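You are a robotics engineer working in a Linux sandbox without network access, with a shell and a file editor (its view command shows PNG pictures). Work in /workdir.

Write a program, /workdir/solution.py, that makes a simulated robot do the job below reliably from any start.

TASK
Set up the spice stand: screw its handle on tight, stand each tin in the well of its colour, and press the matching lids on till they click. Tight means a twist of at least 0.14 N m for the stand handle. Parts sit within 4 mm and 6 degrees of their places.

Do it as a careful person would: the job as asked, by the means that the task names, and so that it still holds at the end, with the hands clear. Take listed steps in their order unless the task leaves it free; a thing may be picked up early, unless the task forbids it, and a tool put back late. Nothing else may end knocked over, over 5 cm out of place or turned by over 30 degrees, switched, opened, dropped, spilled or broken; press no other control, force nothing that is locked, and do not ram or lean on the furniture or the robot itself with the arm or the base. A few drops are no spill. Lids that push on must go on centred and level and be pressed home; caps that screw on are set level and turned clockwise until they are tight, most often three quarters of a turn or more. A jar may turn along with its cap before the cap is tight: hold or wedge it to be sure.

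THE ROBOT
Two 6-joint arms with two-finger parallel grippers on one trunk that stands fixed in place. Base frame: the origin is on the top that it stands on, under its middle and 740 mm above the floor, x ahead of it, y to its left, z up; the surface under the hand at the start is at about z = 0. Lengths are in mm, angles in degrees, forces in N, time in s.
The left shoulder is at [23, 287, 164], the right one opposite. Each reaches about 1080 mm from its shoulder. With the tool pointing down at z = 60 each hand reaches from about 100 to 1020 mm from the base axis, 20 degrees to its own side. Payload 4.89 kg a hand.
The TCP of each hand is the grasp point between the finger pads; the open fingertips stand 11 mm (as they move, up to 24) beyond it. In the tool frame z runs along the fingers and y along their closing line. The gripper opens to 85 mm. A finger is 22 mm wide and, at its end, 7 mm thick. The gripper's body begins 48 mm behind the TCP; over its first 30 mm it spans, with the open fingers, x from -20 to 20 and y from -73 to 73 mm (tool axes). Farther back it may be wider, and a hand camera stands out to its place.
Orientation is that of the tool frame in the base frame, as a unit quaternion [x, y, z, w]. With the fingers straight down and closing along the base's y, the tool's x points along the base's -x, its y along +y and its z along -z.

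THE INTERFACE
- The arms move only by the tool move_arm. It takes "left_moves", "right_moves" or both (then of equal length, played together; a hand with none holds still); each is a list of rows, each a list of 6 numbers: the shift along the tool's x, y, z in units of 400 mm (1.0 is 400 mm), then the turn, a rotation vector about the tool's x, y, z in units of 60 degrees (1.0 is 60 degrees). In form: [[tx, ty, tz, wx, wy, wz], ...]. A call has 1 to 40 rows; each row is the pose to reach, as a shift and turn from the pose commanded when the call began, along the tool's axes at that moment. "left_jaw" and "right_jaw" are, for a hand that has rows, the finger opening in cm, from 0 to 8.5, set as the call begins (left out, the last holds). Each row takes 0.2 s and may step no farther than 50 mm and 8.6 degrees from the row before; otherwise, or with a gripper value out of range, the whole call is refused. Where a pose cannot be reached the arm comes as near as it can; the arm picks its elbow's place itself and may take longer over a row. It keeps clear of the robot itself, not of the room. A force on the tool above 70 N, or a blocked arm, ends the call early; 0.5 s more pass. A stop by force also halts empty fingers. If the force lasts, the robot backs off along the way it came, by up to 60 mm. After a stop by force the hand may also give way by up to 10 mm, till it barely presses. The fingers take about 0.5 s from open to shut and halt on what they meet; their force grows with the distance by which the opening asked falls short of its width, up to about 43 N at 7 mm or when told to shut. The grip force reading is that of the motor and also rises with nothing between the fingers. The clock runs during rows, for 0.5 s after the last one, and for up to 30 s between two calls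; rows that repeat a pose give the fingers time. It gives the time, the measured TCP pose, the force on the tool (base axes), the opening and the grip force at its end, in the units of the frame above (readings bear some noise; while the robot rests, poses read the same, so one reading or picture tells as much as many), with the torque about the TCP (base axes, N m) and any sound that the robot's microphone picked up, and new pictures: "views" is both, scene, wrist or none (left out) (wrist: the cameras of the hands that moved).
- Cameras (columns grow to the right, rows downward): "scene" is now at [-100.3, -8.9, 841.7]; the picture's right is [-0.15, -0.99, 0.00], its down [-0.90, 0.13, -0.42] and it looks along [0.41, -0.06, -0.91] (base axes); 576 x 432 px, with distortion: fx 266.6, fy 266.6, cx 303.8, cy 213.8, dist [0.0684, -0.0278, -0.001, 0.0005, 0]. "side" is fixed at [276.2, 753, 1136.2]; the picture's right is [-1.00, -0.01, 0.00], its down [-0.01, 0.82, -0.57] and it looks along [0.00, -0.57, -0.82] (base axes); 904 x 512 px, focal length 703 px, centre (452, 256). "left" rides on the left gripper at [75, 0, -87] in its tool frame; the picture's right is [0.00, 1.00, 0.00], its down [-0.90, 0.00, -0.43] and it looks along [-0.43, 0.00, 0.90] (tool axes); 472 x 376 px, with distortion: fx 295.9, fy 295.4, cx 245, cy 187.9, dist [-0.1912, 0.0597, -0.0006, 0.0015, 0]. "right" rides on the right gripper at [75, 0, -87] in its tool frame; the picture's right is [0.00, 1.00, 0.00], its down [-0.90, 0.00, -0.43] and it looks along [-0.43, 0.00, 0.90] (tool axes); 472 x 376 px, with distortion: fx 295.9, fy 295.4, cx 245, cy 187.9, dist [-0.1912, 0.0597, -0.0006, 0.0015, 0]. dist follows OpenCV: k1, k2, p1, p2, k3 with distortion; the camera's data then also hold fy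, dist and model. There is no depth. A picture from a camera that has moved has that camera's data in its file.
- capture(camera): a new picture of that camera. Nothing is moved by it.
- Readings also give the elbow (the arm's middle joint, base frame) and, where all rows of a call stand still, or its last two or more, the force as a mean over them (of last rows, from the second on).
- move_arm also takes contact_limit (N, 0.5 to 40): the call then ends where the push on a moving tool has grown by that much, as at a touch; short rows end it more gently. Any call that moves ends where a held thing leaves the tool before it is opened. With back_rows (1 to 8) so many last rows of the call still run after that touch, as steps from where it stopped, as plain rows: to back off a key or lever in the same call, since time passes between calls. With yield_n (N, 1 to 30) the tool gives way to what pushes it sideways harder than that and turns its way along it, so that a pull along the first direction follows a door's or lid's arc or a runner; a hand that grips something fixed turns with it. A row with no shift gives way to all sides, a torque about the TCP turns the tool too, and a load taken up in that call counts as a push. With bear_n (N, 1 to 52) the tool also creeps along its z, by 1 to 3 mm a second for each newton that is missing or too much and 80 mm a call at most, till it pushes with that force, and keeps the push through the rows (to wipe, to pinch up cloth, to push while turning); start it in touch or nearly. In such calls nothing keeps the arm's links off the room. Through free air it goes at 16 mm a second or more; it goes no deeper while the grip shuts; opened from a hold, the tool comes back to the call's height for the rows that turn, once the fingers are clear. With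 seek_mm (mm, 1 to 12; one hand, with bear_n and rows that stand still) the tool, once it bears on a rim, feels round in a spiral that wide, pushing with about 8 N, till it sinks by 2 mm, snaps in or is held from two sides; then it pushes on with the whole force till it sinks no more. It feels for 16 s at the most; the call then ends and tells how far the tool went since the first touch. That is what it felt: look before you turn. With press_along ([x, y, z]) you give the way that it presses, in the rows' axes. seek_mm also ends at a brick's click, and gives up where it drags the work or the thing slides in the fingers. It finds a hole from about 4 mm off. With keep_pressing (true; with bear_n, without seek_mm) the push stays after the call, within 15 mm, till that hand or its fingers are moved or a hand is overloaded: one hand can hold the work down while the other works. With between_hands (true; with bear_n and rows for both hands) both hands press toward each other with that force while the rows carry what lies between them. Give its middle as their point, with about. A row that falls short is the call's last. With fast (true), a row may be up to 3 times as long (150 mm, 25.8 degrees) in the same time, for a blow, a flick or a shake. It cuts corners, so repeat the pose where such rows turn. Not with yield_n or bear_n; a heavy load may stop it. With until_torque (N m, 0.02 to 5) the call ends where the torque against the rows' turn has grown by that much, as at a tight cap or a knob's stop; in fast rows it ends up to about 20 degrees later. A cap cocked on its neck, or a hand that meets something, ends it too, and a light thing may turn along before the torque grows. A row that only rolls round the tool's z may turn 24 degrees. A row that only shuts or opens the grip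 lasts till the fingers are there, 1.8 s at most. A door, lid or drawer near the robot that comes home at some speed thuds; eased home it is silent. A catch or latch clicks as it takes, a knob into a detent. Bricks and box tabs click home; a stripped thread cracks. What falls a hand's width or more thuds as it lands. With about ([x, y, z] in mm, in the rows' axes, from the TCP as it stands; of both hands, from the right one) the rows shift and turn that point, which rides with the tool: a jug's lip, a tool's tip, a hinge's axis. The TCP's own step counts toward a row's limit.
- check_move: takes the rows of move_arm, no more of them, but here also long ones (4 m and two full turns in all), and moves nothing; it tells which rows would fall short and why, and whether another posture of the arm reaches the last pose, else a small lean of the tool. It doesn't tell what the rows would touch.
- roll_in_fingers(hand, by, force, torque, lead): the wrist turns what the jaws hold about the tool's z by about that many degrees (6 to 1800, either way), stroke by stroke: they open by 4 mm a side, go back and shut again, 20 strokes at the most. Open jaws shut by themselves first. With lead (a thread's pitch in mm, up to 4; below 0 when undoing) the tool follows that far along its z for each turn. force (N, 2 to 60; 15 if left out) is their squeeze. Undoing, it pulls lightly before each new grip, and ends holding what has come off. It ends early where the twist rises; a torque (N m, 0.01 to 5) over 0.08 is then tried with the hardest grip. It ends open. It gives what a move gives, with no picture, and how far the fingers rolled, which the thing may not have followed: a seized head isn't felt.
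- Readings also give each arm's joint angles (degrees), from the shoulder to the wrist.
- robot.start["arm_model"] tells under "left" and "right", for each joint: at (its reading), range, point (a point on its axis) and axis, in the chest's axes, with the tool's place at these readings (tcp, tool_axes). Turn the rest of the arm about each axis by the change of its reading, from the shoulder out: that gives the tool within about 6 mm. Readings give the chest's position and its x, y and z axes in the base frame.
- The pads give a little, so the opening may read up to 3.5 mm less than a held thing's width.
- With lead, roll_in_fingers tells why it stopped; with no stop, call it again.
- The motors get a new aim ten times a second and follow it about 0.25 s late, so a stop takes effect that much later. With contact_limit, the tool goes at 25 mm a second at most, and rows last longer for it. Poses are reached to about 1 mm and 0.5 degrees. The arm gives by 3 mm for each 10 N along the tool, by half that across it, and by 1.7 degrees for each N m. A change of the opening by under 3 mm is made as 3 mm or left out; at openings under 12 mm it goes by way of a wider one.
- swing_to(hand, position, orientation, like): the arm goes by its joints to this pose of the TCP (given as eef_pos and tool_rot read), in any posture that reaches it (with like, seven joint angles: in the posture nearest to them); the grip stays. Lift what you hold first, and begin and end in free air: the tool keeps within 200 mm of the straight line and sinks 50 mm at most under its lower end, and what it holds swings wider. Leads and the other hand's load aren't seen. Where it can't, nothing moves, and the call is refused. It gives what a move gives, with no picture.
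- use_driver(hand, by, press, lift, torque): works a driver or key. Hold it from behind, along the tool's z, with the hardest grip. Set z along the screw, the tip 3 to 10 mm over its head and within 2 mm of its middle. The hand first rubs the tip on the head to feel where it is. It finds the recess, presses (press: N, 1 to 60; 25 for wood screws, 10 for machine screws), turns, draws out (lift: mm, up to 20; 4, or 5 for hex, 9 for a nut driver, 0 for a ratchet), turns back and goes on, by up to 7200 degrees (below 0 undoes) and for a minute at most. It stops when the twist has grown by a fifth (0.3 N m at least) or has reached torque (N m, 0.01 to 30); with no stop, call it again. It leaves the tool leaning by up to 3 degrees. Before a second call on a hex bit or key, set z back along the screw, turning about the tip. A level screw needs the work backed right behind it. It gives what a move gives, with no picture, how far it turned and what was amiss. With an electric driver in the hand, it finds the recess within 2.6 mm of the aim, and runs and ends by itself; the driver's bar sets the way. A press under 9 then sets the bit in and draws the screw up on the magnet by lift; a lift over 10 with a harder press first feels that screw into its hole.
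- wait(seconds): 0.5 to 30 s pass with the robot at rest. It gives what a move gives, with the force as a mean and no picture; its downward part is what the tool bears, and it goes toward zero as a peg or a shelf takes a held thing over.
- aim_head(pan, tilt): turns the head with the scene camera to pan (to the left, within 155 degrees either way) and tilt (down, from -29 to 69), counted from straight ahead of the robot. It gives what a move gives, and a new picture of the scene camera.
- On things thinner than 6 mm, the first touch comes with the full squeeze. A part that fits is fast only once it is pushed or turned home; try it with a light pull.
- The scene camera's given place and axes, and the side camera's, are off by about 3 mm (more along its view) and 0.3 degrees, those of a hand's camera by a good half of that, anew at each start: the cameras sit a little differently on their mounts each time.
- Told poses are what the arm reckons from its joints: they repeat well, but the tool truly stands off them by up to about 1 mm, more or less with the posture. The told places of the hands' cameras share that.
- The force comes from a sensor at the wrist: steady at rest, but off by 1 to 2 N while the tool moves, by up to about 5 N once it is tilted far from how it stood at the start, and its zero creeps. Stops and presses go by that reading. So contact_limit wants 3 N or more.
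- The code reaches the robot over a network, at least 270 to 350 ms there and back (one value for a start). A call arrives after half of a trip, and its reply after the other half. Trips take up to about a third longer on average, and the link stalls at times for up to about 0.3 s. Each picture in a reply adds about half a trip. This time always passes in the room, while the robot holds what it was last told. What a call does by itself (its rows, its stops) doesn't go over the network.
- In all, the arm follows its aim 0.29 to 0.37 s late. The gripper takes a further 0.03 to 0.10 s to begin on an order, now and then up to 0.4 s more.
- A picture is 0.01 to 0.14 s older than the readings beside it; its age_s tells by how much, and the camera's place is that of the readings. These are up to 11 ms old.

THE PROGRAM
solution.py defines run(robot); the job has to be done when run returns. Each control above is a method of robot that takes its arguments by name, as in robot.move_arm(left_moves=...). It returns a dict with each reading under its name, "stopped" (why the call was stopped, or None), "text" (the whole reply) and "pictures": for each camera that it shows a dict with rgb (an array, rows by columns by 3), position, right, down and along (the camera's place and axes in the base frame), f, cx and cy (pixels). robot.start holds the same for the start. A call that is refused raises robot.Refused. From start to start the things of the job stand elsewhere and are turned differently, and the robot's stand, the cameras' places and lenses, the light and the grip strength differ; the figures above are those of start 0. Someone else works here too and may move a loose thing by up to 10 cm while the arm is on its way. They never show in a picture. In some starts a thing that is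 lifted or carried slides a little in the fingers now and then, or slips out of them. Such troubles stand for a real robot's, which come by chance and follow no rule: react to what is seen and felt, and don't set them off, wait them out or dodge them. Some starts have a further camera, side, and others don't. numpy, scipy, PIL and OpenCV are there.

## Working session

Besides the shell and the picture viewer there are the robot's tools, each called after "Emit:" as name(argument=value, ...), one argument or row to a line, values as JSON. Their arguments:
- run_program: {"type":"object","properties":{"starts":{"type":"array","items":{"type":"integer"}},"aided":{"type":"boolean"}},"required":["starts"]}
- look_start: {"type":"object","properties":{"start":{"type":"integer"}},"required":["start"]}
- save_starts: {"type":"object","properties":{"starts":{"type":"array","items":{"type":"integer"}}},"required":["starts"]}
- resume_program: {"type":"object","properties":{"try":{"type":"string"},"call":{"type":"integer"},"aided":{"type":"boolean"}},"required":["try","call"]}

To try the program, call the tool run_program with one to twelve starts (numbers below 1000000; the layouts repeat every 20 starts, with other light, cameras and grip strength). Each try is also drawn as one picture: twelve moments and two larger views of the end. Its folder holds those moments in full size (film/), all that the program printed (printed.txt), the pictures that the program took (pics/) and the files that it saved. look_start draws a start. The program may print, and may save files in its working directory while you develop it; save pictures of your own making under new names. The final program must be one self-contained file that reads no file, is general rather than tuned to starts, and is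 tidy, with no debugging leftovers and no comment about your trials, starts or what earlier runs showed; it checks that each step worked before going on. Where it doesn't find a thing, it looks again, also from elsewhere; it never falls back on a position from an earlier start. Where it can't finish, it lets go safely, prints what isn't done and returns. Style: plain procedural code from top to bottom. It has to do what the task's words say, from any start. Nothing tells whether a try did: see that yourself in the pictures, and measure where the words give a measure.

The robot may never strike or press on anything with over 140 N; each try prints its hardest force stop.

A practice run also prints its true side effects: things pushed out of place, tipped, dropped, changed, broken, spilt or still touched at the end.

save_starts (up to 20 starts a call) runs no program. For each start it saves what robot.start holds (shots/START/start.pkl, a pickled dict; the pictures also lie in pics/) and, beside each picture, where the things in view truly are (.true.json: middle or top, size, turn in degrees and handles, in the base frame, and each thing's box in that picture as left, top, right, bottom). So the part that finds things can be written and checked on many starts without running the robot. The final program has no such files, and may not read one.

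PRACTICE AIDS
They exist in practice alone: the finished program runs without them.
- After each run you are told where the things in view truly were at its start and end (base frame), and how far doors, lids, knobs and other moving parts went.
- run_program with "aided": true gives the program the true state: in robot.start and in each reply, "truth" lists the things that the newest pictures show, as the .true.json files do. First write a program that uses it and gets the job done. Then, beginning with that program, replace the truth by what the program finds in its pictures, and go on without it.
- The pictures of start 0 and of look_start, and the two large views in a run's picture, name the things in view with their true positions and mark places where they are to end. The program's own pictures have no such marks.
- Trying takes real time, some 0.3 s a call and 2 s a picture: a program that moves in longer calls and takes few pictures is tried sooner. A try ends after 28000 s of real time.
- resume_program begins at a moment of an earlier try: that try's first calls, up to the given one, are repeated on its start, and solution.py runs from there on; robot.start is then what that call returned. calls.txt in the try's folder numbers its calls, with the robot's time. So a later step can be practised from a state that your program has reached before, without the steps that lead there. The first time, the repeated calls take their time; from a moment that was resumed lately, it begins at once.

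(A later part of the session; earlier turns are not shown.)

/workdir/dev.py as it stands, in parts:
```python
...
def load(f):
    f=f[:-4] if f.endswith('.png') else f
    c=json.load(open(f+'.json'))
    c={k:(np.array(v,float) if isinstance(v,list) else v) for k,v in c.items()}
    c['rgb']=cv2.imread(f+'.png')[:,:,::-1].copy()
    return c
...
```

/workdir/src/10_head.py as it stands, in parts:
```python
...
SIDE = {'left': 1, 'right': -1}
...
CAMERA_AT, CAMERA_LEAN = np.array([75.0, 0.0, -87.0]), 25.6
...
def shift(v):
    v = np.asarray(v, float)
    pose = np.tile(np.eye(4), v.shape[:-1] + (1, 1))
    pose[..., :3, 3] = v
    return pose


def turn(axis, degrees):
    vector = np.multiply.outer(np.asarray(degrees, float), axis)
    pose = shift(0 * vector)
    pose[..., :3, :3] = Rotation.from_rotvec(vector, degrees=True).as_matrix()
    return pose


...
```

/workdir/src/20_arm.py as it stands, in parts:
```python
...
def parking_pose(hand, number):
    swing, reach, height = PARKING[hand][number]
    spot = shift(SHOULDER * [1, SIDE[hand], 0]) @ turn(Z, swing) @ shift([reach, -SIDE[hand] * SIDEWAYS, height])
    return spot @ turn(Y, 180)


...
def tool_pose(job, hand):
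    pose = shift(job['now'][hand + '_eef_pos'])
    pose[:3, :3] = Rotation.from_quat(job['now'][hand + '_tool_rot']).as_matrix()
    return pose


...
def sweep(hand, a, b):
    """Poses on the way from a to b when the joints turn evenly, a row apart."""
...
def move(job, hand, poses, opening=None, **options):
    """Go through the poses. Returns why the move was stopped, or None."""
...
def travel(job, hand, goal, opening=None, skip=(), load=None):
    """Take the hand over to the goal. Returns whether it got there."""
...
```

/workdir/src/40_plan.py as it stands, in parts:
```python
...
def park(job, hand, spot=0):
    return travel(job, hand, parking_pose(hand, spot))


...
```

```bash
cd /workdir && cat src/10_head.py src/20_arm.py
```

```text
"""Set up the spice stand: handle screwed on tight, tins in their wells, lids pressed home.

Lengths are in mm and angles in degrees. A pose is a 4 x 4 matrix in the base frame. Every part is
round, so its pose is the middle of its foot ('at') and the way its axis points ('axis').
"""
import cv2
import numpy as np
from scipy.spatial.transform import Rotation

X, Y, Z = np.eye(3)
COLOURS = ('white', 'green', 'red', 'yellow', 'purple', 'black')

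# The parts: outlines as (height, radius).
OUTLINE = {
    'tin': np.array([(0, 23), (52, 23)], float),
    'lid': np.array([(0, 25.5), (14, 25.5)], float),
    'handle': np.array([(0, 16), (9, 16), (17, 12), (46, 10), (62, 11.3), (69, 14.5), (85, 14.5), (93, 9)], float),
}
HEIGHT = {kind: outline[-1, 0] for kind, outline in OUTLINE.items()}
RADIUS = {kind: outline[:, 1].max() for kind, outline in OUTLINE.items()}
STAND_RADIUS, STAND_HEIGHT, STUD_HEIGHT = 108.0, 26.0, 40.0
WELL_RING, WELL_RADIUS, WELL_FLOOR = 72.0, 24.7, 12.0
BOARD_HALF, BOARD_TOP = np.array([150.0, 350.0]), 10.0
LEAFLET_HALF, LEAFLET_TOP, LEAFLET_LEAN, LEAFLET_DEPTH = 210.0, 265.0, 134.0, 193.0

# The robot.
SIDE = {'left': 1, 'right': -1}
OTHER = {'left': 'right', 'right': 'left'}
SHOULDER = np.array([60.0, 420.0, 163.9])
UPPER_ARM, FOREARM, SIDEWAYS, WRIST, HAND = 425.0, 392.2, 134.0, 100.0, 241.8
CAMERA_AT, CAMERA_LEAN = np.array([75.0, 0.0, -87.0]), 25.6
# Where an idle arm waits: (heading, reach, height).
PARKING = {'left': ((25, 380, 330), (110, 380, 330), (-20, 330, 400)),
           'right': ((-15, 380, 330), (15, 330, 400), (-40, 300, 330))}


# ---------------------------------------------------------------- geometry

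def unit(v):
    return v / np.maximum(np.linalg.norm(v, axis=-1, keepdims=True), 1e-9)


def dot(a, b):
    return (a * b).sum(-1)


def angle(a, b):
    return np.degrees(np.arccos(np.clip(dot(unit(a), unit(b)), -1, 1)))


def heading(degrees):
    a = np.radians(degrees)
    return np.stack([np.cos(a), np.sin(a), 0 * a], -1)


def shift(v):
    v = np.asarray(v, float)
    pose = np.tile(np.eye(4), v.shape[:-1] + (1, 1))
    pose[..., :3, 3] = v
    return pose


def turn(axis, degrees):
    vector = np.multiply.outer(np.asarray(degrees, float), axis)
    pose = shift(0 * vector)
    pose[..., :3, :3] = Rotation.from_rotvec(vector, degrees=True).as_matrix()
    return pose


def frame(at, axis):
    """A pose with z along the axis and y level."""
    y = np.cross(Z, axis)
    y = unit(y) if np.linalg.norm(y) > 1e-3 else Y
    pose = shift(at)
    pose[:3, :3] = np.stack([np.cross(y, axis), y, axis], 1)
    return pose


def apply(pose, points):
    return np.asarray(points, float) @ np.swapaxes(pose[..., :3, :3], -1, -2) + pose[..., None, :3, 3]


def difference(a, b):
    """The shift and the rotation vector that lead from pose a to pose b, along the axes of a."""
    d = np.linalg.inv(a) @ b
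    return d[..., :3, 3], Rotation.from_matrix(d[..., :3, :3]).as_rotvec(degrees=True)


def middle(part):
    return part['at'] + part['axis'] * HEIGHT[part['kind']] / 2


def moved(pose, part):
    return dict(part, at=apply(pose, [part['at']])[0], axis=pose[:3, :3] @ part['axis'])


def rod(a, b, radius=0.0, coat=0.0):
    """A solid: the cylinder from a to b with a rounded coat all over it."""
    a, b = np.broadcast_arrays(np.asarray(a, float), np.asarray(b, float))
    half = np.linalg.norm(b - a, axis=-1, keepdims=True) / 2
    return np.concatenate([(a + b) / 2, unit(b - a), half, half * 0 + radius, half * 0 + coat], -1)


def gap_to_rods(points, rods):
    """The distance from each point (..., n, 3) to the nearest of the rods (..., k, 9); negative inside."""
    d = points[..., :, None, :] - rods[..., None, :, :3]
    along = dot(d, rods[..., None, :, 3:6])
    out = np.sqrt(np.maximum(dot(d, d) - along ** 2, 0)) - rods[..., None, :, 7]
    along = np.abs(along) - rods[..., None, :, 6]
    gap = np.minimum(np.maximum(along, out), 0) + np.hypot(np.maximum(along, 0), np.maximum(out, 0))
    return (gap - rods[..., None, :, 8]).min(-1)


def part_rods(part, coat=0.0):
    outline = OUTLINE[part['kind']]
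    return [rod(part['at'] + part['axis'] * h0, part['at'] + part['axis'] * h1, max(r0, r1), coat)
            for (h0, r0), (h1, r1) in zip(outline, outline[1:])]


def in_plan(thing, points):
    """Points in the axes of the stand, the board or the leaflet."""
    return (np.asarray(points, float) - thing['at']) @ turn(Z, thing['yaw'])[:3, :3]


def well(stand, colour):
    """The middle of a well's floor."""
    return stand['at'] + WELL_RING * heading(stand['yaw'] - 60 * COLOURS.index(colour)) + WELL_FLOOR * Z


def gap_to_board(board, points):
    """The level distance to the board's edge; negative over the board."""
    return (np.abs(in_plan(board, points)[..., :2]) - BOARD_HALF).max(-1)


def ground(job, points):
    return np.where(gap_to_board(job['board'], points) < 0, BOARD_TOP, 0.0)


def gap_to_leaflet(leaflet, points):
    x, y, z = np.moveaxis(in_plan(leaflet, points), -1, 0)
    front = (z * LEAFLET_LEAN - x * LEAFLET_TOP) / np.hypot(LEAFLET_LEAN, LEAFLET_TOP)
    return np.maximum.reduce([front, np.abs(y) - leaflet['half'], z - LEAFLET_TOP])


# ---------------------------------------------------------------- the arms

def joints_for(hand, poses):
    """Heading, shoulder, elbow, wrist pitch, wrist bend and roll (radians) for tool poses; nan where out of range."""
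    side = SIDE[hand]
    x, z = poses[..., :3, 0], poses[..., :3, 2]
    wrist = poses[..., :3, 3] - HAND * z - SHOULDER * [1, side, 1]
    with np.errstate(invalid='ignore'):
        swing = np.arctan2(wrist[..., 1], wrist[..., 0]) + side * np.arcsin(SIDEWAYS / np.hypot(wrist[..., 0], wrist[..., 1]))
        ahead = heading(np.degrees(swing))
        across = np.cross(Z, ahead)
        link = unit(np.cross(z, across))
        out, up = dot(wrist - WRIST * link, ahead), (wrist - WRIST * link)[..., 2]
        elbow = np.arccos((out ** 2 + up ** 2 - UPPER_ARM ** 2 - FOREARM ** 2) / (2 * UPPER_ARM * FOREARM))
        shoulder = np.arctan2(out, up) - np.arctan2(FOREARM * np.sin(elbow), UPPER_ARM + FOREARM * np.cos(elbow))
        pitch = np.arctan2(-link[..., 2], dot(link, ahead))
        bend = np.arcsin(dot(z, across))
        roll = np.arctan2(dot(x, np.cross(link, z)), -dot(x, link))
    joints = np.stack([swing, shoulder, elbow, pitch, bend, roll], -1)
    limited = np.degrees(np.stack([swing, shoulder, elbow, shoulder + elbow - pitch, bend, roll], -1))
    good = ((limited > [-165, -90, 15, -60, -68, -171]) & (limited < [165, 105, 161, 265, 68, 171])).all(-1)
    return np.where(good[..., None], joints, np.nan)


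def arm_chain(hand, joints):
    """The tool poses for these joints, and the arm's links as rods from the foot to the wrist."""
    swing, shoulder, elbow, pitch, bend, roll = (joints[..., k, None] for k in range(6))
    ahead = heading(np.degrees(swing[..., 0]))
    across = np.cross(Z, ahead)
    inward = -SIDE[hand] * across
    base = SHOULDER * [1, SIDE[hand], 1] + 0 * ahead
    knee = base + UPPER_ARM * (np.sin(shoulder) * ahead + np.cos(shoulder) * Z)
    first = knee + FOREARM * (np.sin(shoulder + elbow) * ahead + np.cos(shoulder + elbow) * Z)
    second = first + SIDEWAYS * inward
    link = np.cos(pitch) * ahead - np.sin(pitch) * Z
    third = second + WRIST * link
    z = np.cos(bend) * np.cross(across, link) + np.sin(bend) * across
    x = np.sin(roll) * np.cross(link, z) - np.cos(roll) * link
    poses = shift(third + HAND * z)
    poses[..., :3, :3] = np.stack([x, np.cross(z, x), z], -1)
    links = [(base * [1, 1, 0], base + 15 * Z, 70), (base, base + 150 * inward, 64),
             (base + 138 * inward, knee + 138 * inward, 54), (knee, knee + 150 * inward, 62), (knee, first, 42),
             (first - 20 * inward, second, 43), (second - 20 * link, third, 43), (third - 20 * z, third + 115 * z, 43)]
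    return poses, np.stack([rod(a, b, 0, coat) for a, b, coat in links], -2)


def fingertip(opening):
    """How far the fingertips stand beyond the TCP at this opening."""
    return 57.15 * np.sqrt(1 - (opening / 114.3 - 0.094) ** 2) - 32.4


def hand_balls(opening):
    """The gripper and its camera as balls (x, y, z, radius) in the tool frame."""
    y, tip = opening / 2, fingertip(opening)
    finger = [(x, y + out, tip - 1, 1) for x in (-10, 0, 10) for out in (1, 6)]
    finger += [(x, y + 7, tip - back, 7) for x in (-4, 4) for back in (13, 23, 33)]
    finger += [(x, y + out, tip - back, 10) for x in (-8, 8) for out, back in ((10, 46), (24, 55))]
    finger += [(0, y / 2 + 42, tip - 76, 17), (0, 58, tip - 98, 17), (0, 22, -70, 23)]
    body = [(0, 0, -112, 42), (-44, 0, -102, 24), (55, 0, -112, 16), (81, 0, -101, 22)]
    return np.array(finger + [(x, -out, z, r) for x, out, z, r in finger] + body, float)


def part_balls(part):
    """Balls (x, y, z, radius) that outline a part."""
    ring = heading(np.arange(0, 360, 45))
    points = np.vstack([ring * (r - 2) + Z * np.clip(h, 2, HEIGHT[part['kind']] - 2) for h, r in OUTLINE[part['kind']][[0, -1]]])
    return np.c_[apply(frame(part['at'], part['axis']), points), np.full(len(points), 2.0)]


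def arm_rods(hand, pose, opening=85.0):
    """A whole arm as rods, for the other arm to keep clear of."""
    links = arm_chain(hand, joints_for(hand, pose))[1]
    y, tip = opening / 2, fingertip(opening)
    spans = [((0, -52, -75), (0, 52, -75), 26), ((-44, 0, -102), (81, 0, -101), 24),
             ((0, y + 7, tip - 8), (0, y + 18, -45), 15), ((0, -y - 7, tip - 8), (0, -y - 18, -45), 15)]
    return np.vstack([links] + [rod(*apply(pose, [a, b]), 0, coat) for a, b, coat in spans])


def parking_pose(hand, number):
    swing, reach, height = PARKING[hand][number]
    spot = shift(SHOULDER * [1, SIDE[hand], 0]) @ turn(Z, swing) @ shift([reach, -SIDE[hand] * SIDEWAYS, height])
    return spot @ turn(Y, 180)


def fixed_rods(job):
    """The camera post between the arms, and whatever else was seen lying about."""
    post = [rod((0, 0, 0), (0, 0, 70), 56, 8), rod((-70, 0, 105), (60, 0, 105), 0, 45), rod((-10, 0, 110), (-160, 0, 850), 0, 45)]
    return post + job['clutter']


def stand_rods(job, coat=0.0):
    at = job['stand']['at']
    return [rod(at, at + STAND_HEIGHT * Z, STAND_RADIUS, coat), rod(at, at + STUD_HEIGHT * Z, 4, coat)]


def clearance(job, hand, poses, opening, skip=(), load=None, other=None):
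    """The least room that the arm has at each of the poses; below 0 it is too near something or can't get there."""
    poses = np.asarray(poses)
    joints = joints_for(hand, poses)
    room = np.full(len(poses), -999.0)
    good = np.flatnonzero(np.isfinite(joints).all(-1))
    things = fixed_rods(job) + (stand_rods(job, 2) if job['stand'] and 'stand' not in skip else [])
    things += [r for name, part in job['parts'].items() if name not in skip for r in part_rods(part, 3)]
    other = arm_rods(OTHER[hand], tool_pose(job, OTHER[hand]) if other is None else other)
    other[:, 8] += 15
    things = np.vstack(things + [other])
    own = hand_balls(opening) if load is None else np.vstack([hand_balls(opening), part_balls(load)])
    for k in range(0, len(good), 200):
        chunk = good[k:k + 200]
        links = arm_chain(hand, joints[chunk])[1]
        outer = links[:, 4:]
        spine = outer[..., None, :3] + outer[..., None, 3:6] * outer[..., None, 6:7] * np.linspace(-1, 1, 5)[:, None]
        points = np.concatenate([apply(poses[chunk], own[:, :3]), spine.reshape(len(chunk), -1, 3)], 1)
        radii = np.r_[own[:, 3], np.repeat(outer[0, :, 8], 5)]
        x, y, z = np.moveaxis(points - job['board']['at'], -1, 0)
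        gaps = np.minimum.reduce([gap_to_rods(points, things), gap_to_leaflet(job['leaflet'], points) - 8,
                                  345 - x, y + 750, np.maximum(70 - x, 690 - z)]) - radii
        beyond = np.r_[:len(own), len(own) + 10:len(radii)]
        gaps[:, beyond] = np.minimum(gaps[:, beyond], gap_to_rods(points[:, beyond], links[:, :3]) - radii[beyond] - 10)
        gaps[:, :len(own)] = np.minimum(gaps[:, :len(own)], gap_to_rods(points[:, :len(own)], links[:, 4:5]) - own[:, 3] - 10)
        above = np.minimum(z, np.maximum(z - BOARD_TOP, gap_to_board(job['board'], points))) - radii * np.where(radii > 12, 1.2, 1)
        above = above[:, np.r_[:len(hand_balls(opening)), len(own):len(radii)]].min(-1) - 1.5
        room[chunk] = np.minimum(gaps.min(-1), np.where(above < 0, above, 999))
    return room


# ---------------------------------------------------------------- moving

def tool_pose(job, hand):
    pose = shift(job['now'][hand + '_eef_pos'])
    pose[:3, :3] = Rotation.from_quat(job['now'][hand + '_tool_rot']).as_matrix()
    return pose


def opening_of(job, hand):
    return job['now'][hand + '_gripper_width']


def line(a, b, step=40.0):
    """Poses along the straight way from a to b, a row apart."""
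    way, spin = difference(a, b)
    count = int(max(np.linalg.norm(way) / step, np.linalg.norm(spin) / 7.5)) + 1
    share = np.arange(1, count + 1) / count
    return a @ shift(np.outer(share, way)) @ turn(spin, share)


def sweep(hand, a, b):
    """Poses on the way from a to b when the joints turn evenly, a row apart."""
    first, last = joints_for(hand, a), joints_for(hand, b)
    if not np.isfinite(first + last).all():
        return line(a, b)
    poses = arm_chain(hand, np.linspace(first, last, 200))[0]
    way, spin = difference(poses[:-1], poses[1:])
    cost = np.r_[0, np.cumsum(np.maximum(np.linalg.norm(way, axis=1) / 40, np.linalg.norm(spin, axis=1) / 7.5) + 1e-9)]
    share = np.interp(np.linspace(0, cost[-1], int(cost[-1]) + 2)[1:], cost, np.linspace(0, 1, 200))
    return arm_chain(hand, first + np.outer(share, last - first))[0]


def rows_for(start, poses):
    way, spin = difference(start, np.asarray(poses))
    return np.c_[way / 400, spin / 60].tolist()


def move(job, hand, poses, opening=None, **options):
    """Go through the poses. Returns why the move was stopped, or None."""
    if opening is not None:
        options[hand + '_jaw'] = float(np.clip(opening / 10, 0, 8.5))
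    poses = list(poses)
    while poses:
        start = tool_pose(job, hand)
        poses = list(line(start, poses[0], 48.0)) + poses[1:] if len(line(start, poses[0], 48.0)) > 1 else poses
        job['now'] = job['robot'].move_arm(**{hand + '_moves': rows_for(start, poses[:40])}, **options)
        if job['now']['stopped']:
            return job['now']['stopped']
        poses = poses[40:]
    return None


def slide(job, hand, goal, step=40.0, **options):
    return move(job, hand, line(tool_pose(job, hand), goal, step), **options)


def set_jaw(job, hand, opening):
    return move(job, hand, [tool_pose(job, hand)] * 2, opening)


def is_at(job, hand, goal):
    way, spin = difference(tool_pose(job, hand), goal)
    return np.linalg.norm(way) < 3 and np.linalg.norm(spin) < 2


def route(job, hand, goal, opening, skip=(), load=None):
    """The lowest way over to the goal that has room: up, across and down. None if there is none."""
    start = tool_pose(job, hand)
    ends = clearance(job, hand, [start, goal], opening, skip, load).min()
    best, most = None, min(ends, 0) - 2
    for height, pull in ((0, 0), (130, 0), (170, 0), (220, 0), (280, 0), (340, 0), (280, 0.5), (340, 0.8)):
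        a, b = (shift(Z * max(height - pose[2, 3], 0)) @ pose for pose in (start, goal))
        stops = [a, b]
        if pull:
            via = parking_pose(hand, 0)
            via[:3, 3] = (1 - pull) * (a + b)[:3, 3] / 2 + pull * np.array([360, 250 * SIDE[hand], height])
            stops = [a, via, b]
        legs = [sweep(hand, p, q) for p, q in zip(stops, stops[1:])]
        legs = [line(start, a)] * bool(a[2, 3] > start[2, 3]) + legs + [line(b, goal)] * bool(b[2, 3] > goal[2, 3])
        path = np.concatenate(legs)
        room = clearance(job, hand, path, opening, skip, load).min()
        if room > most and not falls_short(job, hand, path):
            best, most = path, room
            if room >= min(ends - 1, 25):
                break
    return best


def falls_short(job, hand, path):
    """Ask the robot whether its own body is in the way."""
    some = path[np.unique(np.linspace(0, len(path) - 1, 40).round().astype(int))]
    try:
        reply = job['robot'].check_move(**{hand + '_moves': rows_for(tool_pose(job, hand), some)})
    except job['robot'].Refused:
        return True
    return 'would fall short' in reply['text']


def travel(job, hand, goal, opening=None, skip=(), load=None):
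    """Take the hand over to the goal. Returns whether it got there."""
    if is_at(job, hand, goal) and opening is None:
        return True
    path = route(job, hand, goal, max(opening or 0, opening_of(job, hand)), skip, load)
    if path is None or move(job, hand, path, opening):
        return False
    return is_at(job, hand, goal)
```

```bash
cd /workdir && cat src/40_plan.py src/exp1.py src/run.py dev.py mont.py
```

```text
# ---------------------------------------------------------------- choosing poses

def ranked(job, hands, stages, cost, skip=(), load=None):
    """Candidates, best first, as (hand, where the other arm waits, number). Each stage is (poses, opening)."""
    found = []
    for rank, hand in enumerate(hands):
        roll = np.abs(joints_for(hand, stages[0][0]) - joints_for(hand, tool_pose(job, hand)))[:, 5]
        for spot in range(len(PARKING[hand])):
            room = np.full(len(cost), 15.0)
            for poses, opening in stages:
                alive = np.flatnonzero(room > 0)
                room[alive] = np.minimum(room[alive], clearance(job, hand, poses[alive], opening, skip, load,
                                                                parking_pose(OTHER[hand], spot)))
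            score = room - cost - np.nan_to_num(roll) - 5 * rank - 2 * (spot > 0)
            found += [(score[k], hand, spot, k) for k in np.flatnonzero(room > 0)]
            if room.max() >= 15:
                break
        if found and max(found)[0] > 10:
            break
    return [entry[1:] for entry in sorted(found, reverse=True)]


def park(job, hand, spot=0):
    return travel(job, hand, parking_pose(hand, spot))


def make_way(job, hand, spot):
    """Send the other arm to its waiting place; this hand steps back first if it is in the way."""
    return park(job, OTHER[hand], spot) or (park(job, hand) and park(job, OTHER[hand], spot))


def grasps(part, slant, spins):
    """Tool poses that hold the part, the tool slanted from the part's axis with the camera toward its top."""
    kind = part['kind']
    height, beyond = GRIP_ON_TOP[kind] if slant == 0 else GRIP_ASKEW[kind]
    grip = shift(Z * height) @ turn(Y, 180 + slant) @ shift(Z * (beyond - fingertip(grip_width(kind, slant))))
    return frame(part['at'], part['axis']) @ turn(Z, spins) @ grip


def grip_width(kind, slant):
    height = (GRIP_ON_TOP[kind] if slant == 0 else GRIP_ASKEW[kind])[0]
    return 2 * np.interp(height, *OUTLINE[kind].T)


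GRIP_ON_TOP = {'tin': (38, 11), 'lid': (8, 5.5), 'handle': (78, 13)}
GRIP_ASKEW = {'tin': (28, 12), 'lid': (8, 0), 'handle': (44, 6)}
import time
def truth_world(job):
    T={t['name']:t for t in job['now']['truth']}
    job['T']=T
    for n,t in T.items():
        c=np.array(t['centre'],float)
        if n=='spice stand': job['stand']={'at':c-20*Z,'yaw':t['yaw']+180}
        elif n=='white prep board': job['board']={'at':c-5*Z,'yaw':t['yaw']+90}
        elif n=='spice stand leaflet': job['leaflet']={'at':c*[1,1,0]-96.5*X,'yaw':t['yaw']+90,'half':210}
        elif n.endswith('spice tin'): job['parts'][n.split()[0]+' tin']={'kind':'tin','at':c-26*Z,'axis':Z}
        elif n.endswith('lid'): job['parts'][n.split()[0]+' lid']={'kind':'lid','at':c-7*Z,'axis':Z}
def st(job,h,tag,*names):
    r=job['now']
    print(tag,'t',r['t'],'pos',r[h+'_eef_pos'],'F',r[h+'_wrist_force'],'M',r[h+'_moment'],'w',r[h+'_gripper_width'],r[h+'_grip_force'],'stop',r['stopped'],{k:v for k,v in r.items() if not k.startswith(('left','right','chest','head')) and k not in('t','text','stopped','truth','pictures')},[(t['name'],t['centre'],t['yaw'],t['tilt']) for t in r.get('truth',[]) if t['name'] in names])
def grab(job,hands,name,slant):
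    part=job['parts'][name]; G=grasps(part,slant,np.arange(0,360,15.)); w=grip_width(part['kind'],slant)
    H=G@shift(-80*Z)
    t=time.time(); rk=ranked(job,hands,[(G,w+16),(G,w),(H,w+16)],np.zeros(len(G)),skip=[name]); print(name,rk[:5],len(rk),time.time()-t)
    for hand,spot,k in rk[:4]:
        if make_way(job,hand,spot) and travel(job,hand,H[k],w+16): break
    job['robot'].capture(camera=hand)
    slide(job,hand,G[k]@shift(-20*Z)); slide(job,hand,G[k],contact_limit=6); st(job,hand,'down')
    job['robot'].capture(camera=hand)
    set_jaw(job,hand,0); st(job,hand,'shut')
    load=moved(np.linalg.inv(tool_pose(job,hand)),part); del job['parts'][name]
    slide(job,hand,shift(70*Z)@tool_pose(job,hand),views='wrist'); st(job,hand,'lift','stand handle',name.replace(' tin',' spice tin').replace(' lid',' tin lid'))
    return hand,load
def placings(load,ats,spins):
    return np.concatenate([shift(a)@turn(Z,spins)@np.linalg.inv(frame(load['at'],load['axis'])) for a in ats])
def bring(job,hand,load,ats,hover=25,skip=()):
    P=placings(load,ats,np.arange(0,360,15.)); w=opening_of(job,hand)
    t=time.time(); rk=ranked(job,[hand],[(P,w+10),(shift(Z*hover)@P,w+10)],np.zeros(len(P)),skip=skip); print(rk[:5],len(rk),time.time()-t)
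    for hand,spot,k in rk[:4]:
        if make_way(job,hand,spot) and travel(job,hand,shift(Z*hover)@P[k],load=load): break
    job['robot'].capture(camera=hand)
    return P[k]
def newjob(robot):
    job={'robot':robot,'now':robot.start,'parts':{},'clutter':[rod((288,-614,0),(288,-614,70),110)],'stand':None}
    truth_world(job); return job
import json
def camera_pose(at, yaw, pitch):
    return shift(at) @ turn(Z, yaw) @ turn(Y, 180 + CAMERA_LEAN - pitch) @ shift(-CAMERA_AT)
def run(robot):
    job={'robot':robot,'now':robot.start,'parts':{},'clutter':[],'stand':None,'board':{'at':np.array([340.,0,0]),'yaw':0},'leaflet':{'at':np.array([480.,0,0]),'yaw':0,'half':330}}
    log=[]
    def shot(h):
        r=robot.capture(camera=h); log.append({'hand':h,'pose':tool_pose(job,h).tolist(),'w':opening_of(job,h),'truth':r['truth']})
    for h in SIDE:
        move(job,h,sweep(h,tool_pose(job,h),shift(40*Z)@parking_pose(h,0)))
    for h,s in SIDE.items():
        for at,pitch in (((330,330*s,440),22),((250,290*s,470),0),((300,70*s,450),8)):
            print(travel(job,h,camera_pose(at,0,pitch))); shot(h)
        T={t['name']:t for t in log[-1]['truth']}
        c=np.array(T['spice stand']['centre'])
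        for yaw in (-90,0,90):
            print(travel(job,h,shift([c[0],c[1],160])@turn(Z,yaw)@turn(Y,180)@shift([10,0,0]))); shot(h)
        park(job,h)
    json.dump(log,open('log.json','w'))
import json,cv2,numpy as np
def load(f):
    f=f[:-4] if f.endswith('.png') else f
    c=json.load(open(f+'.json'))
    c={k:(np.array(v,float) if isinstance(v,list) else v) for k,v in c.items()}
    c['rgb']=cv2.imread(f+'.png')[:,:,::-1].copy()
    return c
def proj(c,P):
    P=np.asarray(P,float); d=P-c['position']
    z=d@c['along']; x=d@c['right']/z; y=d@c['down']/z
    k1,k2,p1,p2,_=c.get('dist',np.zeros(5)); r=x*x+y*y; g=1+k1*r+k2*r*r
    return np.stack([c['cx']+c['f']*(x*g+2*p1*x*y+p2*(r+2*x*x)),c['cy']+c.get('fy',c['f'])*(y*g+p1*(r+2*y*y)+2*p2*x*y)],-1)
def plane(c,o,u,v,w,h,res):
    a=(np.arange(int(w/res))*res-w/2); b=(np.arange(int(h/res))*res-h/2)
    P=np.array(o,float)+a[None,:,None]*np.array(u,float)+b[:,None,None]*np.array(v,float)
    m=proj(c,P).astype(np.float32)
    return cv2.remap(c['rgb'],m[...,0],m[...,1],cv2.INTER_CUBIC)[:,:,::-1].copy()
def grid(im,res,step=10):
    h,w=im.shape[:2]
    for k in range(-30,31):
        x=int(w/2+k*step/res);y=int(h/2+k*step/res)
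        cv2.line(im,(x,0),(x,12 if k%5 else 24),(255,255,0),1);cv2.line(im,(0,y),(12 if k%5 else 24,y),(255,255,0),1)
        for j in range(-30,31):
            cv2.circle(im,(x,int(h/2+j*step/res)),1,(255,255,0),-1)
    return im
import sys,cv2,numpy as np
def mont(files,out,cols=3,sc=1.0):
    ims=[]
    for f in files:
        im=cv2.imread(f) if isinstance(f,str) else f.copy()
        if sc!=1: im=cv2.resize(im,None,fx=sc,fy=sc,interpolation=cv2.INTER_CUBIC if sc>1 else cv2.INTER_AREA)
        if isinstance(f,str): cv2.putText(im,f.split('/')[-1],(3,14),0,0.5,(0,255,255),1)
        ims.append(im)
    H=max(i.shape[0] for i in ims);W=max(i.shape[1] for i in ims)
    ims=[cv2.copyMakeBorder(i,0,H-i.shape[0],0,W-i.shape[1],0) for i in ims]
    while len(ims)%cols: ims.append(np.zeros_like(ims[0]))
    cv2.imwrite(out,np.vstack([np.hstack(ims[i:i+cols]) for i in range(0,len(ims),cols)]))
if __name__=='__main__':
    mont(sys.argv[4:],sys.argv[1],int(sys.argv[2]),float(sys.argv[3]))
```

```bash
cd /workdir && ls runs/010_start38 runs/010_start38/film runs/010_start38/pics; cat runs/010_start38/printed.txt; cat shots/18/pics/*scene.true.json | head -c 3000; ls runs/*.png 2>/dev/null
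```

```text
runs/010_start38:
calls.txt
film
film.png
log.json
pics
printed.txt
solution.py

runs/010_start38/film:
00_0s.png
01_5s.png
02_10s.png
03_18s.png
04_23s.png
05_32s.png
06_32s.png
07_37s.png
08_44s.png
09_50s.png
10_58s.png
11_58s.png

runs/010_start38/pics:
000_left.json
000_left.png
000_right.json
000_right.png
000_scene.json
000_scene.png
000_side.json
000_side.png
006_left.json
006_left.png
009_left.json
009_left.png
013_left.json
013_left.png
017_left.json
017_left.png
020_left.json
020_left.png
024_left.json
024_left.png
030_right.json
030_right.png
033_right.json
033_right.png
037_right.json
037_right.png
041_right.json
041_right.png
044_right.json
044_right.png
048_right.json
048_right.png
True
True
True
True
True
True
True
True
True
True
True
True
{"time_s": 0.0, "things": [{"name": "spice stand", "centre": [313.0, -47.0, 30.0], "size": [216.0, 216.0, 40.0], "yaw": -90.0, "tilt": 0, "foot_top_z": [10.0, 50.0], "box": [229, 244, 368, 303]}, {"name": "yellow spice tin", "centre": [354.0, 319.0, 32.0], "size": [46.0, 46.0, 52.0], "yaw": 132.0, "tilt": 19, "foot_top_z": [-3.0, 67.0], "box": [217, 351, 268, 424]}, {"name": "red spice tin", "centre": [113.0, 115.0, 23.0], "size": [46.0, 46.0, 52.0], "yaw": 91.0, "tilt": 90, "foot_top_z": [-9.0, 54.0], "box": [425, 295, 474, 332]}, {"name": "green spice tin", "centre": [460.0, 211.0, 36.0], "size": [46.0, 46.0, 52.0], "yaw": -116.0, "tilt": 0, "foot_top_z": [10.0, 62.0], "box": [140, 304, 184, 363]}, {"name": "white spice tin", "centre": [113.0, 247.0, 23.0], "size": [46.0, 46.0, 52.0], "yaw": 88.0, "tilt": 90, "foot_top_z": [-4.0, 50.0], "box": [446, 340, 506, 387]}, {"name": "black spice tin", "centre": [390.0, 116.0, 36.0], "size": [46.0, 46.0, 52.0], "yaw": 23.0, "tilt": 0, "foot_top_z": [10.0, 62.0], "box":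 [217, 277, 254, 328]}, {"name": "purple spice tin", "centre": [313.0, 133.0, 36.0], "size": [46.0, 46.0, 52.0], "yaw": -90.0, "tilt": 0, "foot_top_z": [10.0, 62.0], "box": [275, 282, 312, 334]}, {"name": "yellow tin lid", "centre": [223.0, -294.0, 17.0], "size": [51.0, 51.0, 14.0], "yaw": 90.0, "tilt": 0, "foot_top_z": [10.0, 24.0], "box": [336, 225, 362, 237]}, {"name": "red tin lid", "centre": [470.0, -299.0, 15.0], "size": [51.0, 51.0, 14.0], "yaw": -11.0, "tilt": 20, "foot_top_z": [-1.0, 32.0], "box": [212, 223, 238, 240]}, {"name": "green tin lid", "centre": [327.0, -256.0, 17.0], "size": [51.0, 51.0, 14.0], "yaw": -20.0, "tilt": 0, "foot_top_z": [10.0, 24.0], "box": [282, 230, 309, 244]}, {"name": "white tin lid", "centre": [403.0, -212.0, 17.0], "size": [51.0, 51.0, 14.0], "yaw": 90.0, "tilt": 0, "foot_top_z": [10.0, 24.0], "box": [240, 235, 267, 251]}, {"name": "black tin lid", "centre": [223.0, -212.0, 17.0], "size": [51.0, 51.0, 14.0], "yaw": 90.0, "tilt": 0, "foot_top_z": [10.0, 24.0], "box": [338, 236, 366, 251]}, {"name": "purple tin lid", "centre": [294.0, -368.0, 17.0], "size": [51.0, 51.0, 14.0], "yaw": 22.0, "tilt": 0, "foot_top_z": [10.0, 24.0], "box": [302, 215, 326, 228]}, {"name": "stand handle", "centre": [411.0, -394.0, 22.0], "size": [32.0, 32.0, 93.0], "yaw": -52.0, "tilt": 83, "foot_top_z": [0.0, 43.0], "box": [241, 207, 275, 225]}, {"name": "spice stand leaflet", "centre": [583.0, -47.0, 133.0], "size": [420.0, 193.0, 265.0], "yaw": -90.0, "tilt": 0, "foot_top_z": [0.0, 265.0], "box": [-1, 103, 213, 344]}, {"name": "white prep board", "centre": [313.0, -47.0, 5.0], "size": [700.0, 300.0, 10.0], "yaw": -90.0, "tilt": 0, "foot_top_z": [0.0, 10.0], "box": [140, 221, 435, 410]}]}
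```

View /workdir/runs/010_start38/film.png

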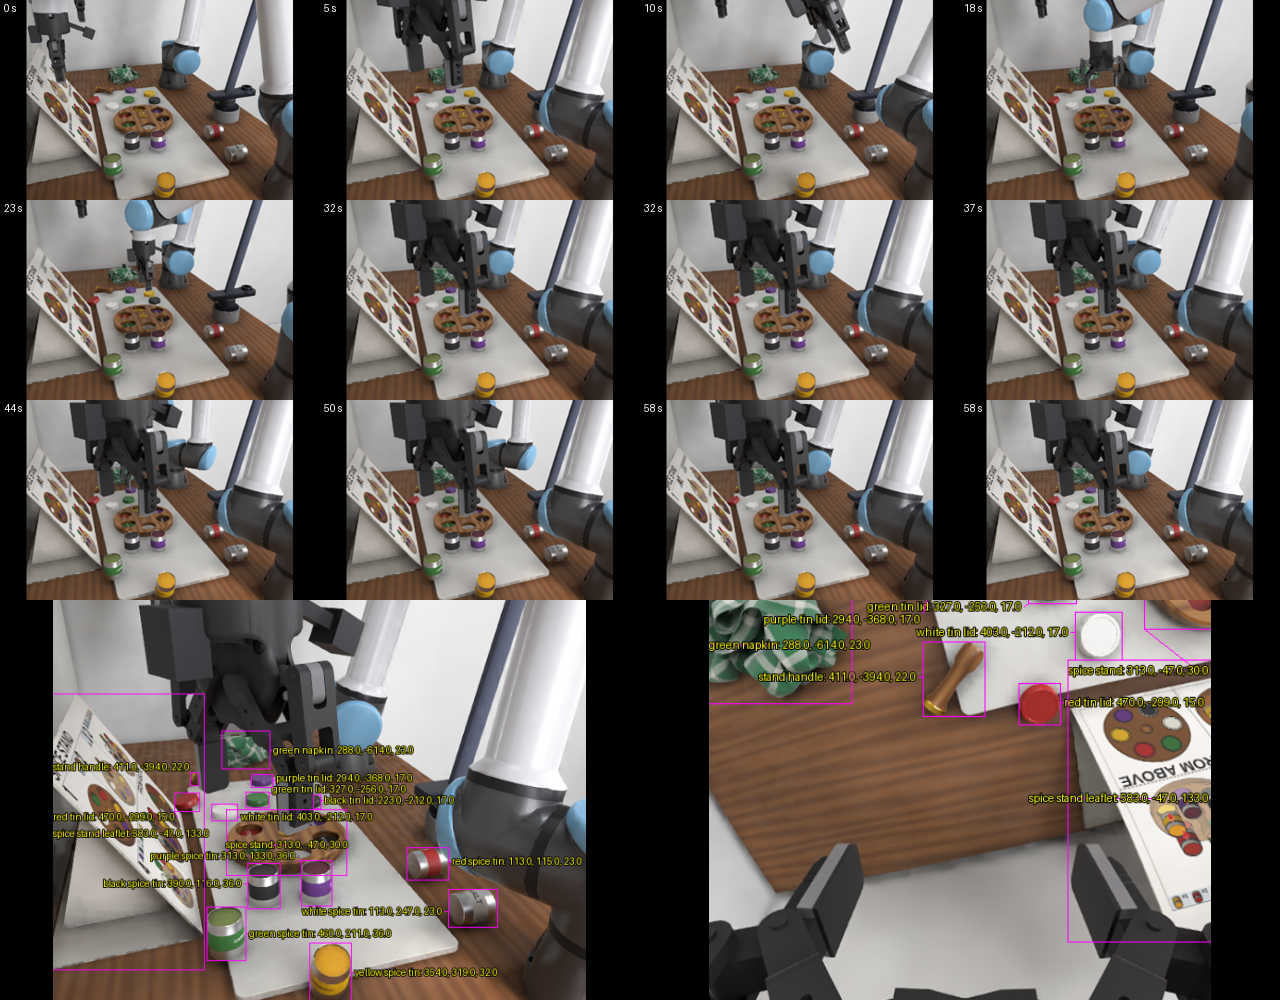

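```bash
cd /workdir && for s in 30 31 32 33 34 35 36 37 38 39; do echo -n "$s: "; head -4 runs/010_start$s/calls.txt | tr '\n' ';'; echo; done
python3 - <<'E'
import pickle,json,glob
for s in range(20):
    d=pickle.load(open(f'shots/{s}/start.pkl','rb'))
    T={}
    for f in glob.glob(f'shots/{s}/pics/*.true.json'):
        for t in json.load(open(f))['things']: T[t['name']]=t
    print(s,d['left_eef_pos'],d['left_tool_rot'],d['right_eef_pos'],T['spice stand leaflet']['centre'],T['spice stand leaflet']['yaw'],T['white prep board']['centre'],list(d['pictures']))
E
```

```text
30: 1 2.2 s move_arm;2 4.1 s move_arm;3 4.5 s check_move;4 6.4 s move_arm;
31: 1 2.2 s move_arm;2 4.7 s move_arm;3 5.0 s check_move;4 6.9 s move_arm;
32: 1 2.1 s move_arm;2 4.4 s move_arm;3 4.7 s check_move;4 6.5 s move_arm;
33: 1 2.8 s move_arm;2 4.7 s move_arm;3 5.2 s check_move;4 7.1 s move_arm;
34: 1 2.3 s move_arm;2 4.7 s move_arm;3 5.1 s check_move;4 6.6 s move_arm;
35: 1 2.5 s move_arm;2 4.7 s move_arm;3 5.0 s check_move;4 6.9 s move_arm;
36: 1 2.0 s move_arm;2 4.0 s move_arm;3 4.4 s check_move;4 6.0 s move_arm;
37: 1 2.2 s move_arm;2 4.4 s move_arm;3 4.7 s check_move;4 6.6 s move_arm;
38: 1 3.2 s move_arm;2 4.8 s move_arm;3 5.2 s check_move;4 7.0 s move_arm;
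39: 1 2.0 s move_arm;2 4.9 s move_arm;3 5.3 s check_move;4 7.1 s move_arm;
0 [541.0, 148.1, 308.1] [-0.001, 1.0, -0.001, 0.001] [460.9, -319.4, 317.5] [581.0, -29.0, 133.0] -91.0 [311.0, -49.0, 5.0] ['scene', 'right', 'left', 'side']
1 [544.1, 330.3, 299.6] [0.0, 1.0, 0.0, 0.0] [529.5, -187.0, 347.5] [633.0, 45.0, 133.0] -91.0 [360.0, 36.0, 5.0] ['scene', 'right', 'left', 'side']Traceback (most recent call last):
  File "<stdin>", line 7, in <module>
KeyError: 'white prep board'
```

```bash
cd /workdir && python3 - <<'E'
import pickle,json,glob
for s in range(20):
    d=pickle.load(open(f'shots/{s}/start.pkl','rb'))
    T={}
    for f in glob.glob(f'shots/{s}/pics/*.true.json'):
        for t in json.load(open(f))['things']: T[t['name']]=t
    print(s,d['left_eef_pos'],d['left_tool_rot'],d['right_eef_pos'],T['spice stand leaflet']['centre'],T['spice stand leaflet']['yaw'],T.get('white prep board',{}).get('centre'),list(d['pictures']))
for s in range(30,40):
    c=json.load(open(f'runs/010_start{s}/pics/000_left.json')); print(s,c['position'], json.load(open(f'runs/010_start{s}/pics/000_right.json'))['position'])
E
```

```text
0 [541.0, 148.1, 308.1] [-0.001, 1.0, -0.001, 0.001] [460.9, -319.4, 317.5] [581.0, -29.0, 133.0] -91.0 [311.0, -49.0, 5.0] ['scene', 'right', 'left', 'side']
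1 [544.1, 330.3, 299.6] [0.0, 1.0, 0.0, 0.0] [529.5, -187.0, 347.5] [633.0, 45.0, 133.0] -91.0 [360.0, 36.0, 5.0] ['scene', 'right', 'left', 'side']
2 [551.5, 226.5, 334.5] [0.0, 1.0, 0.0, 0.0] [617.9, -281.0, 344.8] [631.0, 5.0, 133.0] -89.0 None ['scene', 'right', 'left', 'side']
3 [515.6, 221.5, 290.4] [0.0, 1.0, 0.0, 0.0] [587.9, -148.0, 323.2] [587.0, 56.0, 133.0] -91.0 [316.0, 17.0, 5.0] ['scene', 'right', 'left', 'side']
4 [547.7, 552.9, 348.3] [0.0, 1.0, 0.0, 0.0] [551.1, -105.3, 276.1] [587.0, 100.0, 133.0] -89.0 [313.0, 103.0, 5.0] ['scene', 'right', 'left', 'side']
5 [519.7, 211.5, 284.9] [0.0, 1.0, 0.0, -0.001] [523.5, -202.6, 255.2] [583.0, 3.0, 133.0] -90.0 [313.0, 3.0, 5.0] ['scene', 'right', 'left', 'side']
6 [514.1, 224.9, 340.3] [0.0, 1.0, 0.0, 0.001] [523.0, -204.2, 276.1] [579.0, 68.0, 133.0] -89.0 [313.0, 3.0, 5.0] ['scene', 'right', 'left', 'side']
7 [505.4, 242.7, 274.8] [0.001, 1.0, -0.001, -0.001] [631.1, -194.3, 295.7] [633.0, 13.0, 133.0] -91.0 [363.0, 3.0, 5.0] ['scene', 'right', 'left', 'side']
8 [539.7, 153.6, 274.3] [0.0, 1.0, 0.0, 0.0] [651.8, -402.3, 322.5] [633.0, -47.0, 133.0] -90.0 [362.0, -58.0, 5.0] ['scene', 'right', 'left', 'side']
9 [505.8, 242.0, 328.2] [0.0, 1.0, 0.0, 0.001] [532.7, -175.6, 310.1] [633.0, 53.0, 133.0] -90.0 [358.0, 43.0, 5.0] ['scene', 'right', 'left', 'side']
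10 [552.5, 97.0, 312.4] [0.0, 1.0, 0.0, 0.0] [506.8, -241.0, 332.7] [638.0, -57.0, 133.0] -91.0 [363.0, -47.0, 5.0] ['scene', 'right', 'left', 'side']
11 [561.9, 285.2, 298.0] [0.0, 1.0, 0.0, 0.0] [507.7, -239.0, 315.7] [583.0, 9.0, 133.0] -89.0 [313.0, 3.0, 5.0] ['scene', 'right', 'left', 'side']
12 [516.2, 221.0, 348.9] [0.0, 1.0, 0.0, 0.0] [545.9, -130.0, 259.8] [633.0, 53.0, 133.0] -90.0 [363.0, 53.0, 5.0] ['scene', 'right', 'left', 'side']
13 [626.6, 232.4, 309.2] [0.0, 1.0, 0.0, 0.0] [486.0, -280.3, 275.9] [583.0, -47.0, 133.0] -90.0 [313.0, -47.0, 5.0] ['scene', 'right', 'left', 'side']
14 [550.0, 112.0, 315.5] [-0.001, 1.0, 0.0, 0.0] [525.3, -307.9, 349.2] [633.0, -122.0, 133.0] -90.0 [363.0, -47.0, 5.0] ['scene', 'right', 'left', 'side']
15 [549.5, 298.2, 325.1] [0.0, 1.0, 0.0, 0.0] [642.0, -242.3, 310.9] [580.0, -30.0, 133.0] -92.0 None ['scene', 'right', 'left', 'side']
16 [537.8, 160.1, 266.8] [0.0, 1.0, 0.0, 0.0] [603.3, -196.4, 263.0] [583.0, 3.0, 133.0] -90.0 [311.0, 1.0, 5.0] ['scene', 'right', 'left', 'side']
17 [594.2, 324.5, 299.7] [0.0, 1.0, -0.001, 0.001] [539.2, -156.7, 268.0] [584.0, 3.0, 133.0] -89.0 [313.0, 3.0, 5.0] ['scene', 'right', 'left', 'side']
18 [553.0, 96.3, 330.4] [-0.001, 1.0, -0.001, 0.0] [469.9, -307.1, 266.0] [583.0, -47.0, 133.0] -90.0 [313.0, -47.0, 5.0] ['scene', 'right', 'left', 'side']
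19 [609.9, 448.9, 354.3] [0.001, 1.0, 0.001, 0.0] [547.0, -125.9, 307.8] [629.0, 33.0, 133.0] -89.0 [363.0, 53.0, 5.0] ['scene', 'right', 'left', 'side']
30 [539.3, 232.9, 413.1] [501.5, -361.5, 360.3]
31 [421.3, 261.4, 362.8] [444.1, -208.8, 390.4]
32 [407.0, 287.5, 377.7] [531.0, -174.1, 407.9]
33 [469.8, 133.4, 381.4] [512.8, -365.8, 380.4]
34 [462.7, 160.2, 424.8] [598.6, -428.7, 347.8]
35 [444.4, 213.4, 390.7] [519.4, -270.6, 396.7]
36 [439.1, 224.7, 435.2] [426.6, -248.2, 396.8]
37 [450.1, 283.5, 358.1] [507.4, -229.7, 389.2]
38 [480.9, 72.7, 344.6] [402.6, -294.8, 442.9]
39 [418.7, 266.5, 442.1] [477.6, -88.8, 358.2]
```

```bash
cd /workdir && cat > /tmp/r.py <<'E'
import json
def camera_pose(at, yaw, pitch):
    return shift(at) @ turn(Z, yaw) @ turn(Y, 180 + CAMERA_LEAN - pitch) @ shift(-CAMERA_AT)
class Spy:
    def __init__(s,r): s.r=r; s.n=0
    def __getattr__(s,k):
        f=getattr(s.r,k)
        if k in('start','Refused'): return f
        def g(**kw):
            out=f(**kw); s.n+=1
            if out.get('stopped'): print(s.n,k,out['text'])
            return out
        return g
def run(robot):
    robot=Spy(robot)
    job={'robot':robot,'now':robot.start,'parts':{},'clutter':[],'stand':None,'board':{'at':np.array([340.,0,0]),'yaw':0},'leaflet':{'at':np.array([480.,0,0]),'yaw':0,'half':330}}
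    for h in SIDE:
        move(job,h,sweep(h,tool_pose(job,h),shift(40*Z)@parking_pose(h,0)))
    for h,s in SIDE.items():
        for at,pitch in (((330,330*s,440),22),((250,290*s,470),0),((300,70*s,450),8)):
            print(travel(job,h,camera_pose(at,0,pitch)))
        c=np.array([313,-47])
        for yaw in (-90,0,90):
            print(travel(job,h,shift([c[0],c[1],160])@turn(Z,yaw)@turn(Y,180)@shift([10,0,0])))
        print('park',park(job,h))
E
cat src/10_head.py src/20_arm.py src/40_plan.py /tmp/r.py > solution.py
```

```text
(no output)
```

Emit:
run_program(
  starts=[38],
  aided=true,
)

```text
start 38: the program ran to its end; ended at 52 s after 30 calls; force stops 0; side effects: none; picture: runs/011_start38/film.png
truly, at the start (base frame, mm): spice stand middle [313.0, -47.0, 30.0], turned -90.0 degrees; yellow spice tin middle [354.0, 319.0, 32.0], turned 132.0 degrees; red spice tin middle [113.0, 115.0, 23.0], turned 91.0 degrees; green spice tin middle [460.0, 211.0, 36.0], turned -116.0 degrees; white spice tin middle [113.0, 247.0, 23.0], turned 88.0 degrees; black spice tin middle [390.0, 116.0, 36.0], turned 23.0 degrees; purple spice tin middle [313.0, 133.0, 36.0], turned -90.0 degrees; yellow tin lid middle [223.0, -294.0, 17.0], turned 90.0 degrees; red tin lid middle [470.0, -299.0, 15.0], turned -11.0 degrees; green tin lid middle [327.0, -256.0, 17.0], turned -20.0 degrees; white tin lid middle [403.0, -212.0, 17.0], turned 90.0 degrees; black tin lid middle [223.0, -212.0, 17.0], turned 90.0 degrees; purple tin lid middle [294.0, -368.0, 17.0], turned 22.0 degrees; stand handle middle [411.0, -394.0, 22.0], turned -52.0 degrees; spice stand leaflet middle [583.0, -47.0, 133.0], turned -90.0 degrees; white prep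 board middle [313.0, -47.0, 5.0], turned -90.0 degrees
truly, at the end (base frame, mm): spice stand middle [313.0, -47.0, 30.0], turned -90.0 degrees; yellow spice tin middle [354.0, 319.0, 32.0], turned 132.0 degrees; red spice tin middle [113.0, 115.0, 23.0], turned 91.0 degrees; green spice tin middle [460.0, 211.0, 36.0], turned -116.0 degrees; white spice tin middle [113.0, 247.0, 23.0], turned 88.0 degrees; black spice tin middle [390.0, 116.0, 36.0], turned 23.0 degrees; purple spice tin middle [313.0, 133.0, 36.0], turned -90.0 degrees; yellow tin lid middle [223.0, -294.0, 17.0], turned 90.0 degrees; red tin lid middle [470.0, -299.0, 15.0], turned -11.0 degrees; green tin lid middle [327.0, -256.0, 17.0], turned -20.0 degrees; white tin lid middle [403.0, -212.0, 17.0], turned 90.0 degrees; black tin lid middle [223.0, -212.0, 17.0], turned 90.0 degrees; purple tin lid middle [294.0, -368.0, 17.0], turned 22.0 degrees; stand handle middle [411.0, -394.0, 22.0], turned -52.0 degrees; green napkin middle [288.0, -614.0, 23.0], its own corners [[303.0, -617.0, 1.0], [321.0, -510.0, 1.0], [256.0, -545.0, 14.0], [271.0, -733.0, 1.0]], 23% lying open; spice stand leaflet middle [583.0, -47.0, 133.0], turned -90.0 degrees
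1 move_arm t: 3.1
left_eef_pos: [480.3, 436.3, 363.0]
left_tool_rot: [-0.198, 0.98, -0.004, 0.0]
left_wrist_force: [0.2, 0.7, 0.4]
left_moment: [-0.09, 0.02, -0.01]
left_gripper_width: 85.2
left_grip_force: 0.0
left_joint angles: [-21.1, -12.6, 0.0, 98.7, 86.0, 89.5, 1.7]
left_elbow: [-23.9, 380.1, 579.1]
right_eef_pos: [476.8, -295.2, 355.8]
right_tool_rot: [0.0, 1.0, 0.0, 0.0]
right_wrist_force: [0.2, -0.1, -0.2]
right_moment: [0.02, 0.03, -0.02]
right_gripper_width: 85.2
right_grip_force: 0.0
right_joint angles: [-1.3, -10.5, 0.0, 98.2, 87.7, 90.0, -1.3]
right_elbow: [-17.9, -411.1, 581.8]
left joints allow a turn about the tool's z of: [170.0, -170.0]
the left wrist leant on something, up to 39 N
chest position: [0.1, -0.0, 164.0]
chest axes: [[1.0, 0.0001, 0.0], [-0.0001, 1.0, 0.0], [0.0, 0.0, 1.0]]
stops so far: 1
stopped in row 11 (left hand): the arm was blocked; the commanded pose is now the measured one
2 move_arm t: 4.7
left_eef_pos: [480.3, 436.3, 362.9]
left_tool_rot: [-0.197, 0.98, -0.005, -0.001]
left_wrist_force: [0.0, 0.2, 0.6]
left_moment: [-0.02, -0.01, 0.0]
left_gripper_width: 85.2
left_grip_force: 0.1
left_joint angles: [-21.1, -12.6, 0.0, 98.7, 86.0, 89.5, 1.7]
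left_elbow: [-23.9, 380.1, 579.1]
right_eef_pos: [469.7, -355.8, 363.5]
right_tool_rot: [0.082, 0.997, 0.004, 0.0]
right_wrist_force: [0.1, 0.6, -0.1]
right_moment: [-0.07, 0.01, 0.01]
right_gripper_width: 85.2
right_grip_force: 0.0
right_joint angles: [-10.2, -13.5, 0.0, 99.4, 85.9, 89.6, -0.8]
right_elbow: [-37.0, -396.0, 576.9]
right joints allow a turn about the tool's z of: [170.0, -170.0]
the right wrist leant on something, up to 39 N
chest position: [0.1, -0.0, 164.0]
chest axes: [[1.0, 0.0, -0.0001], [0.0, 1.0, 0.0], [0.0001, 0.0, 1.0]]
stops so far: 2
stopped in row 3 (right hand): the arm was blocked; the commanded pose is now the measured one
True
True
True
True
True
True
park True
True
True
True
True
True
True
park True
```

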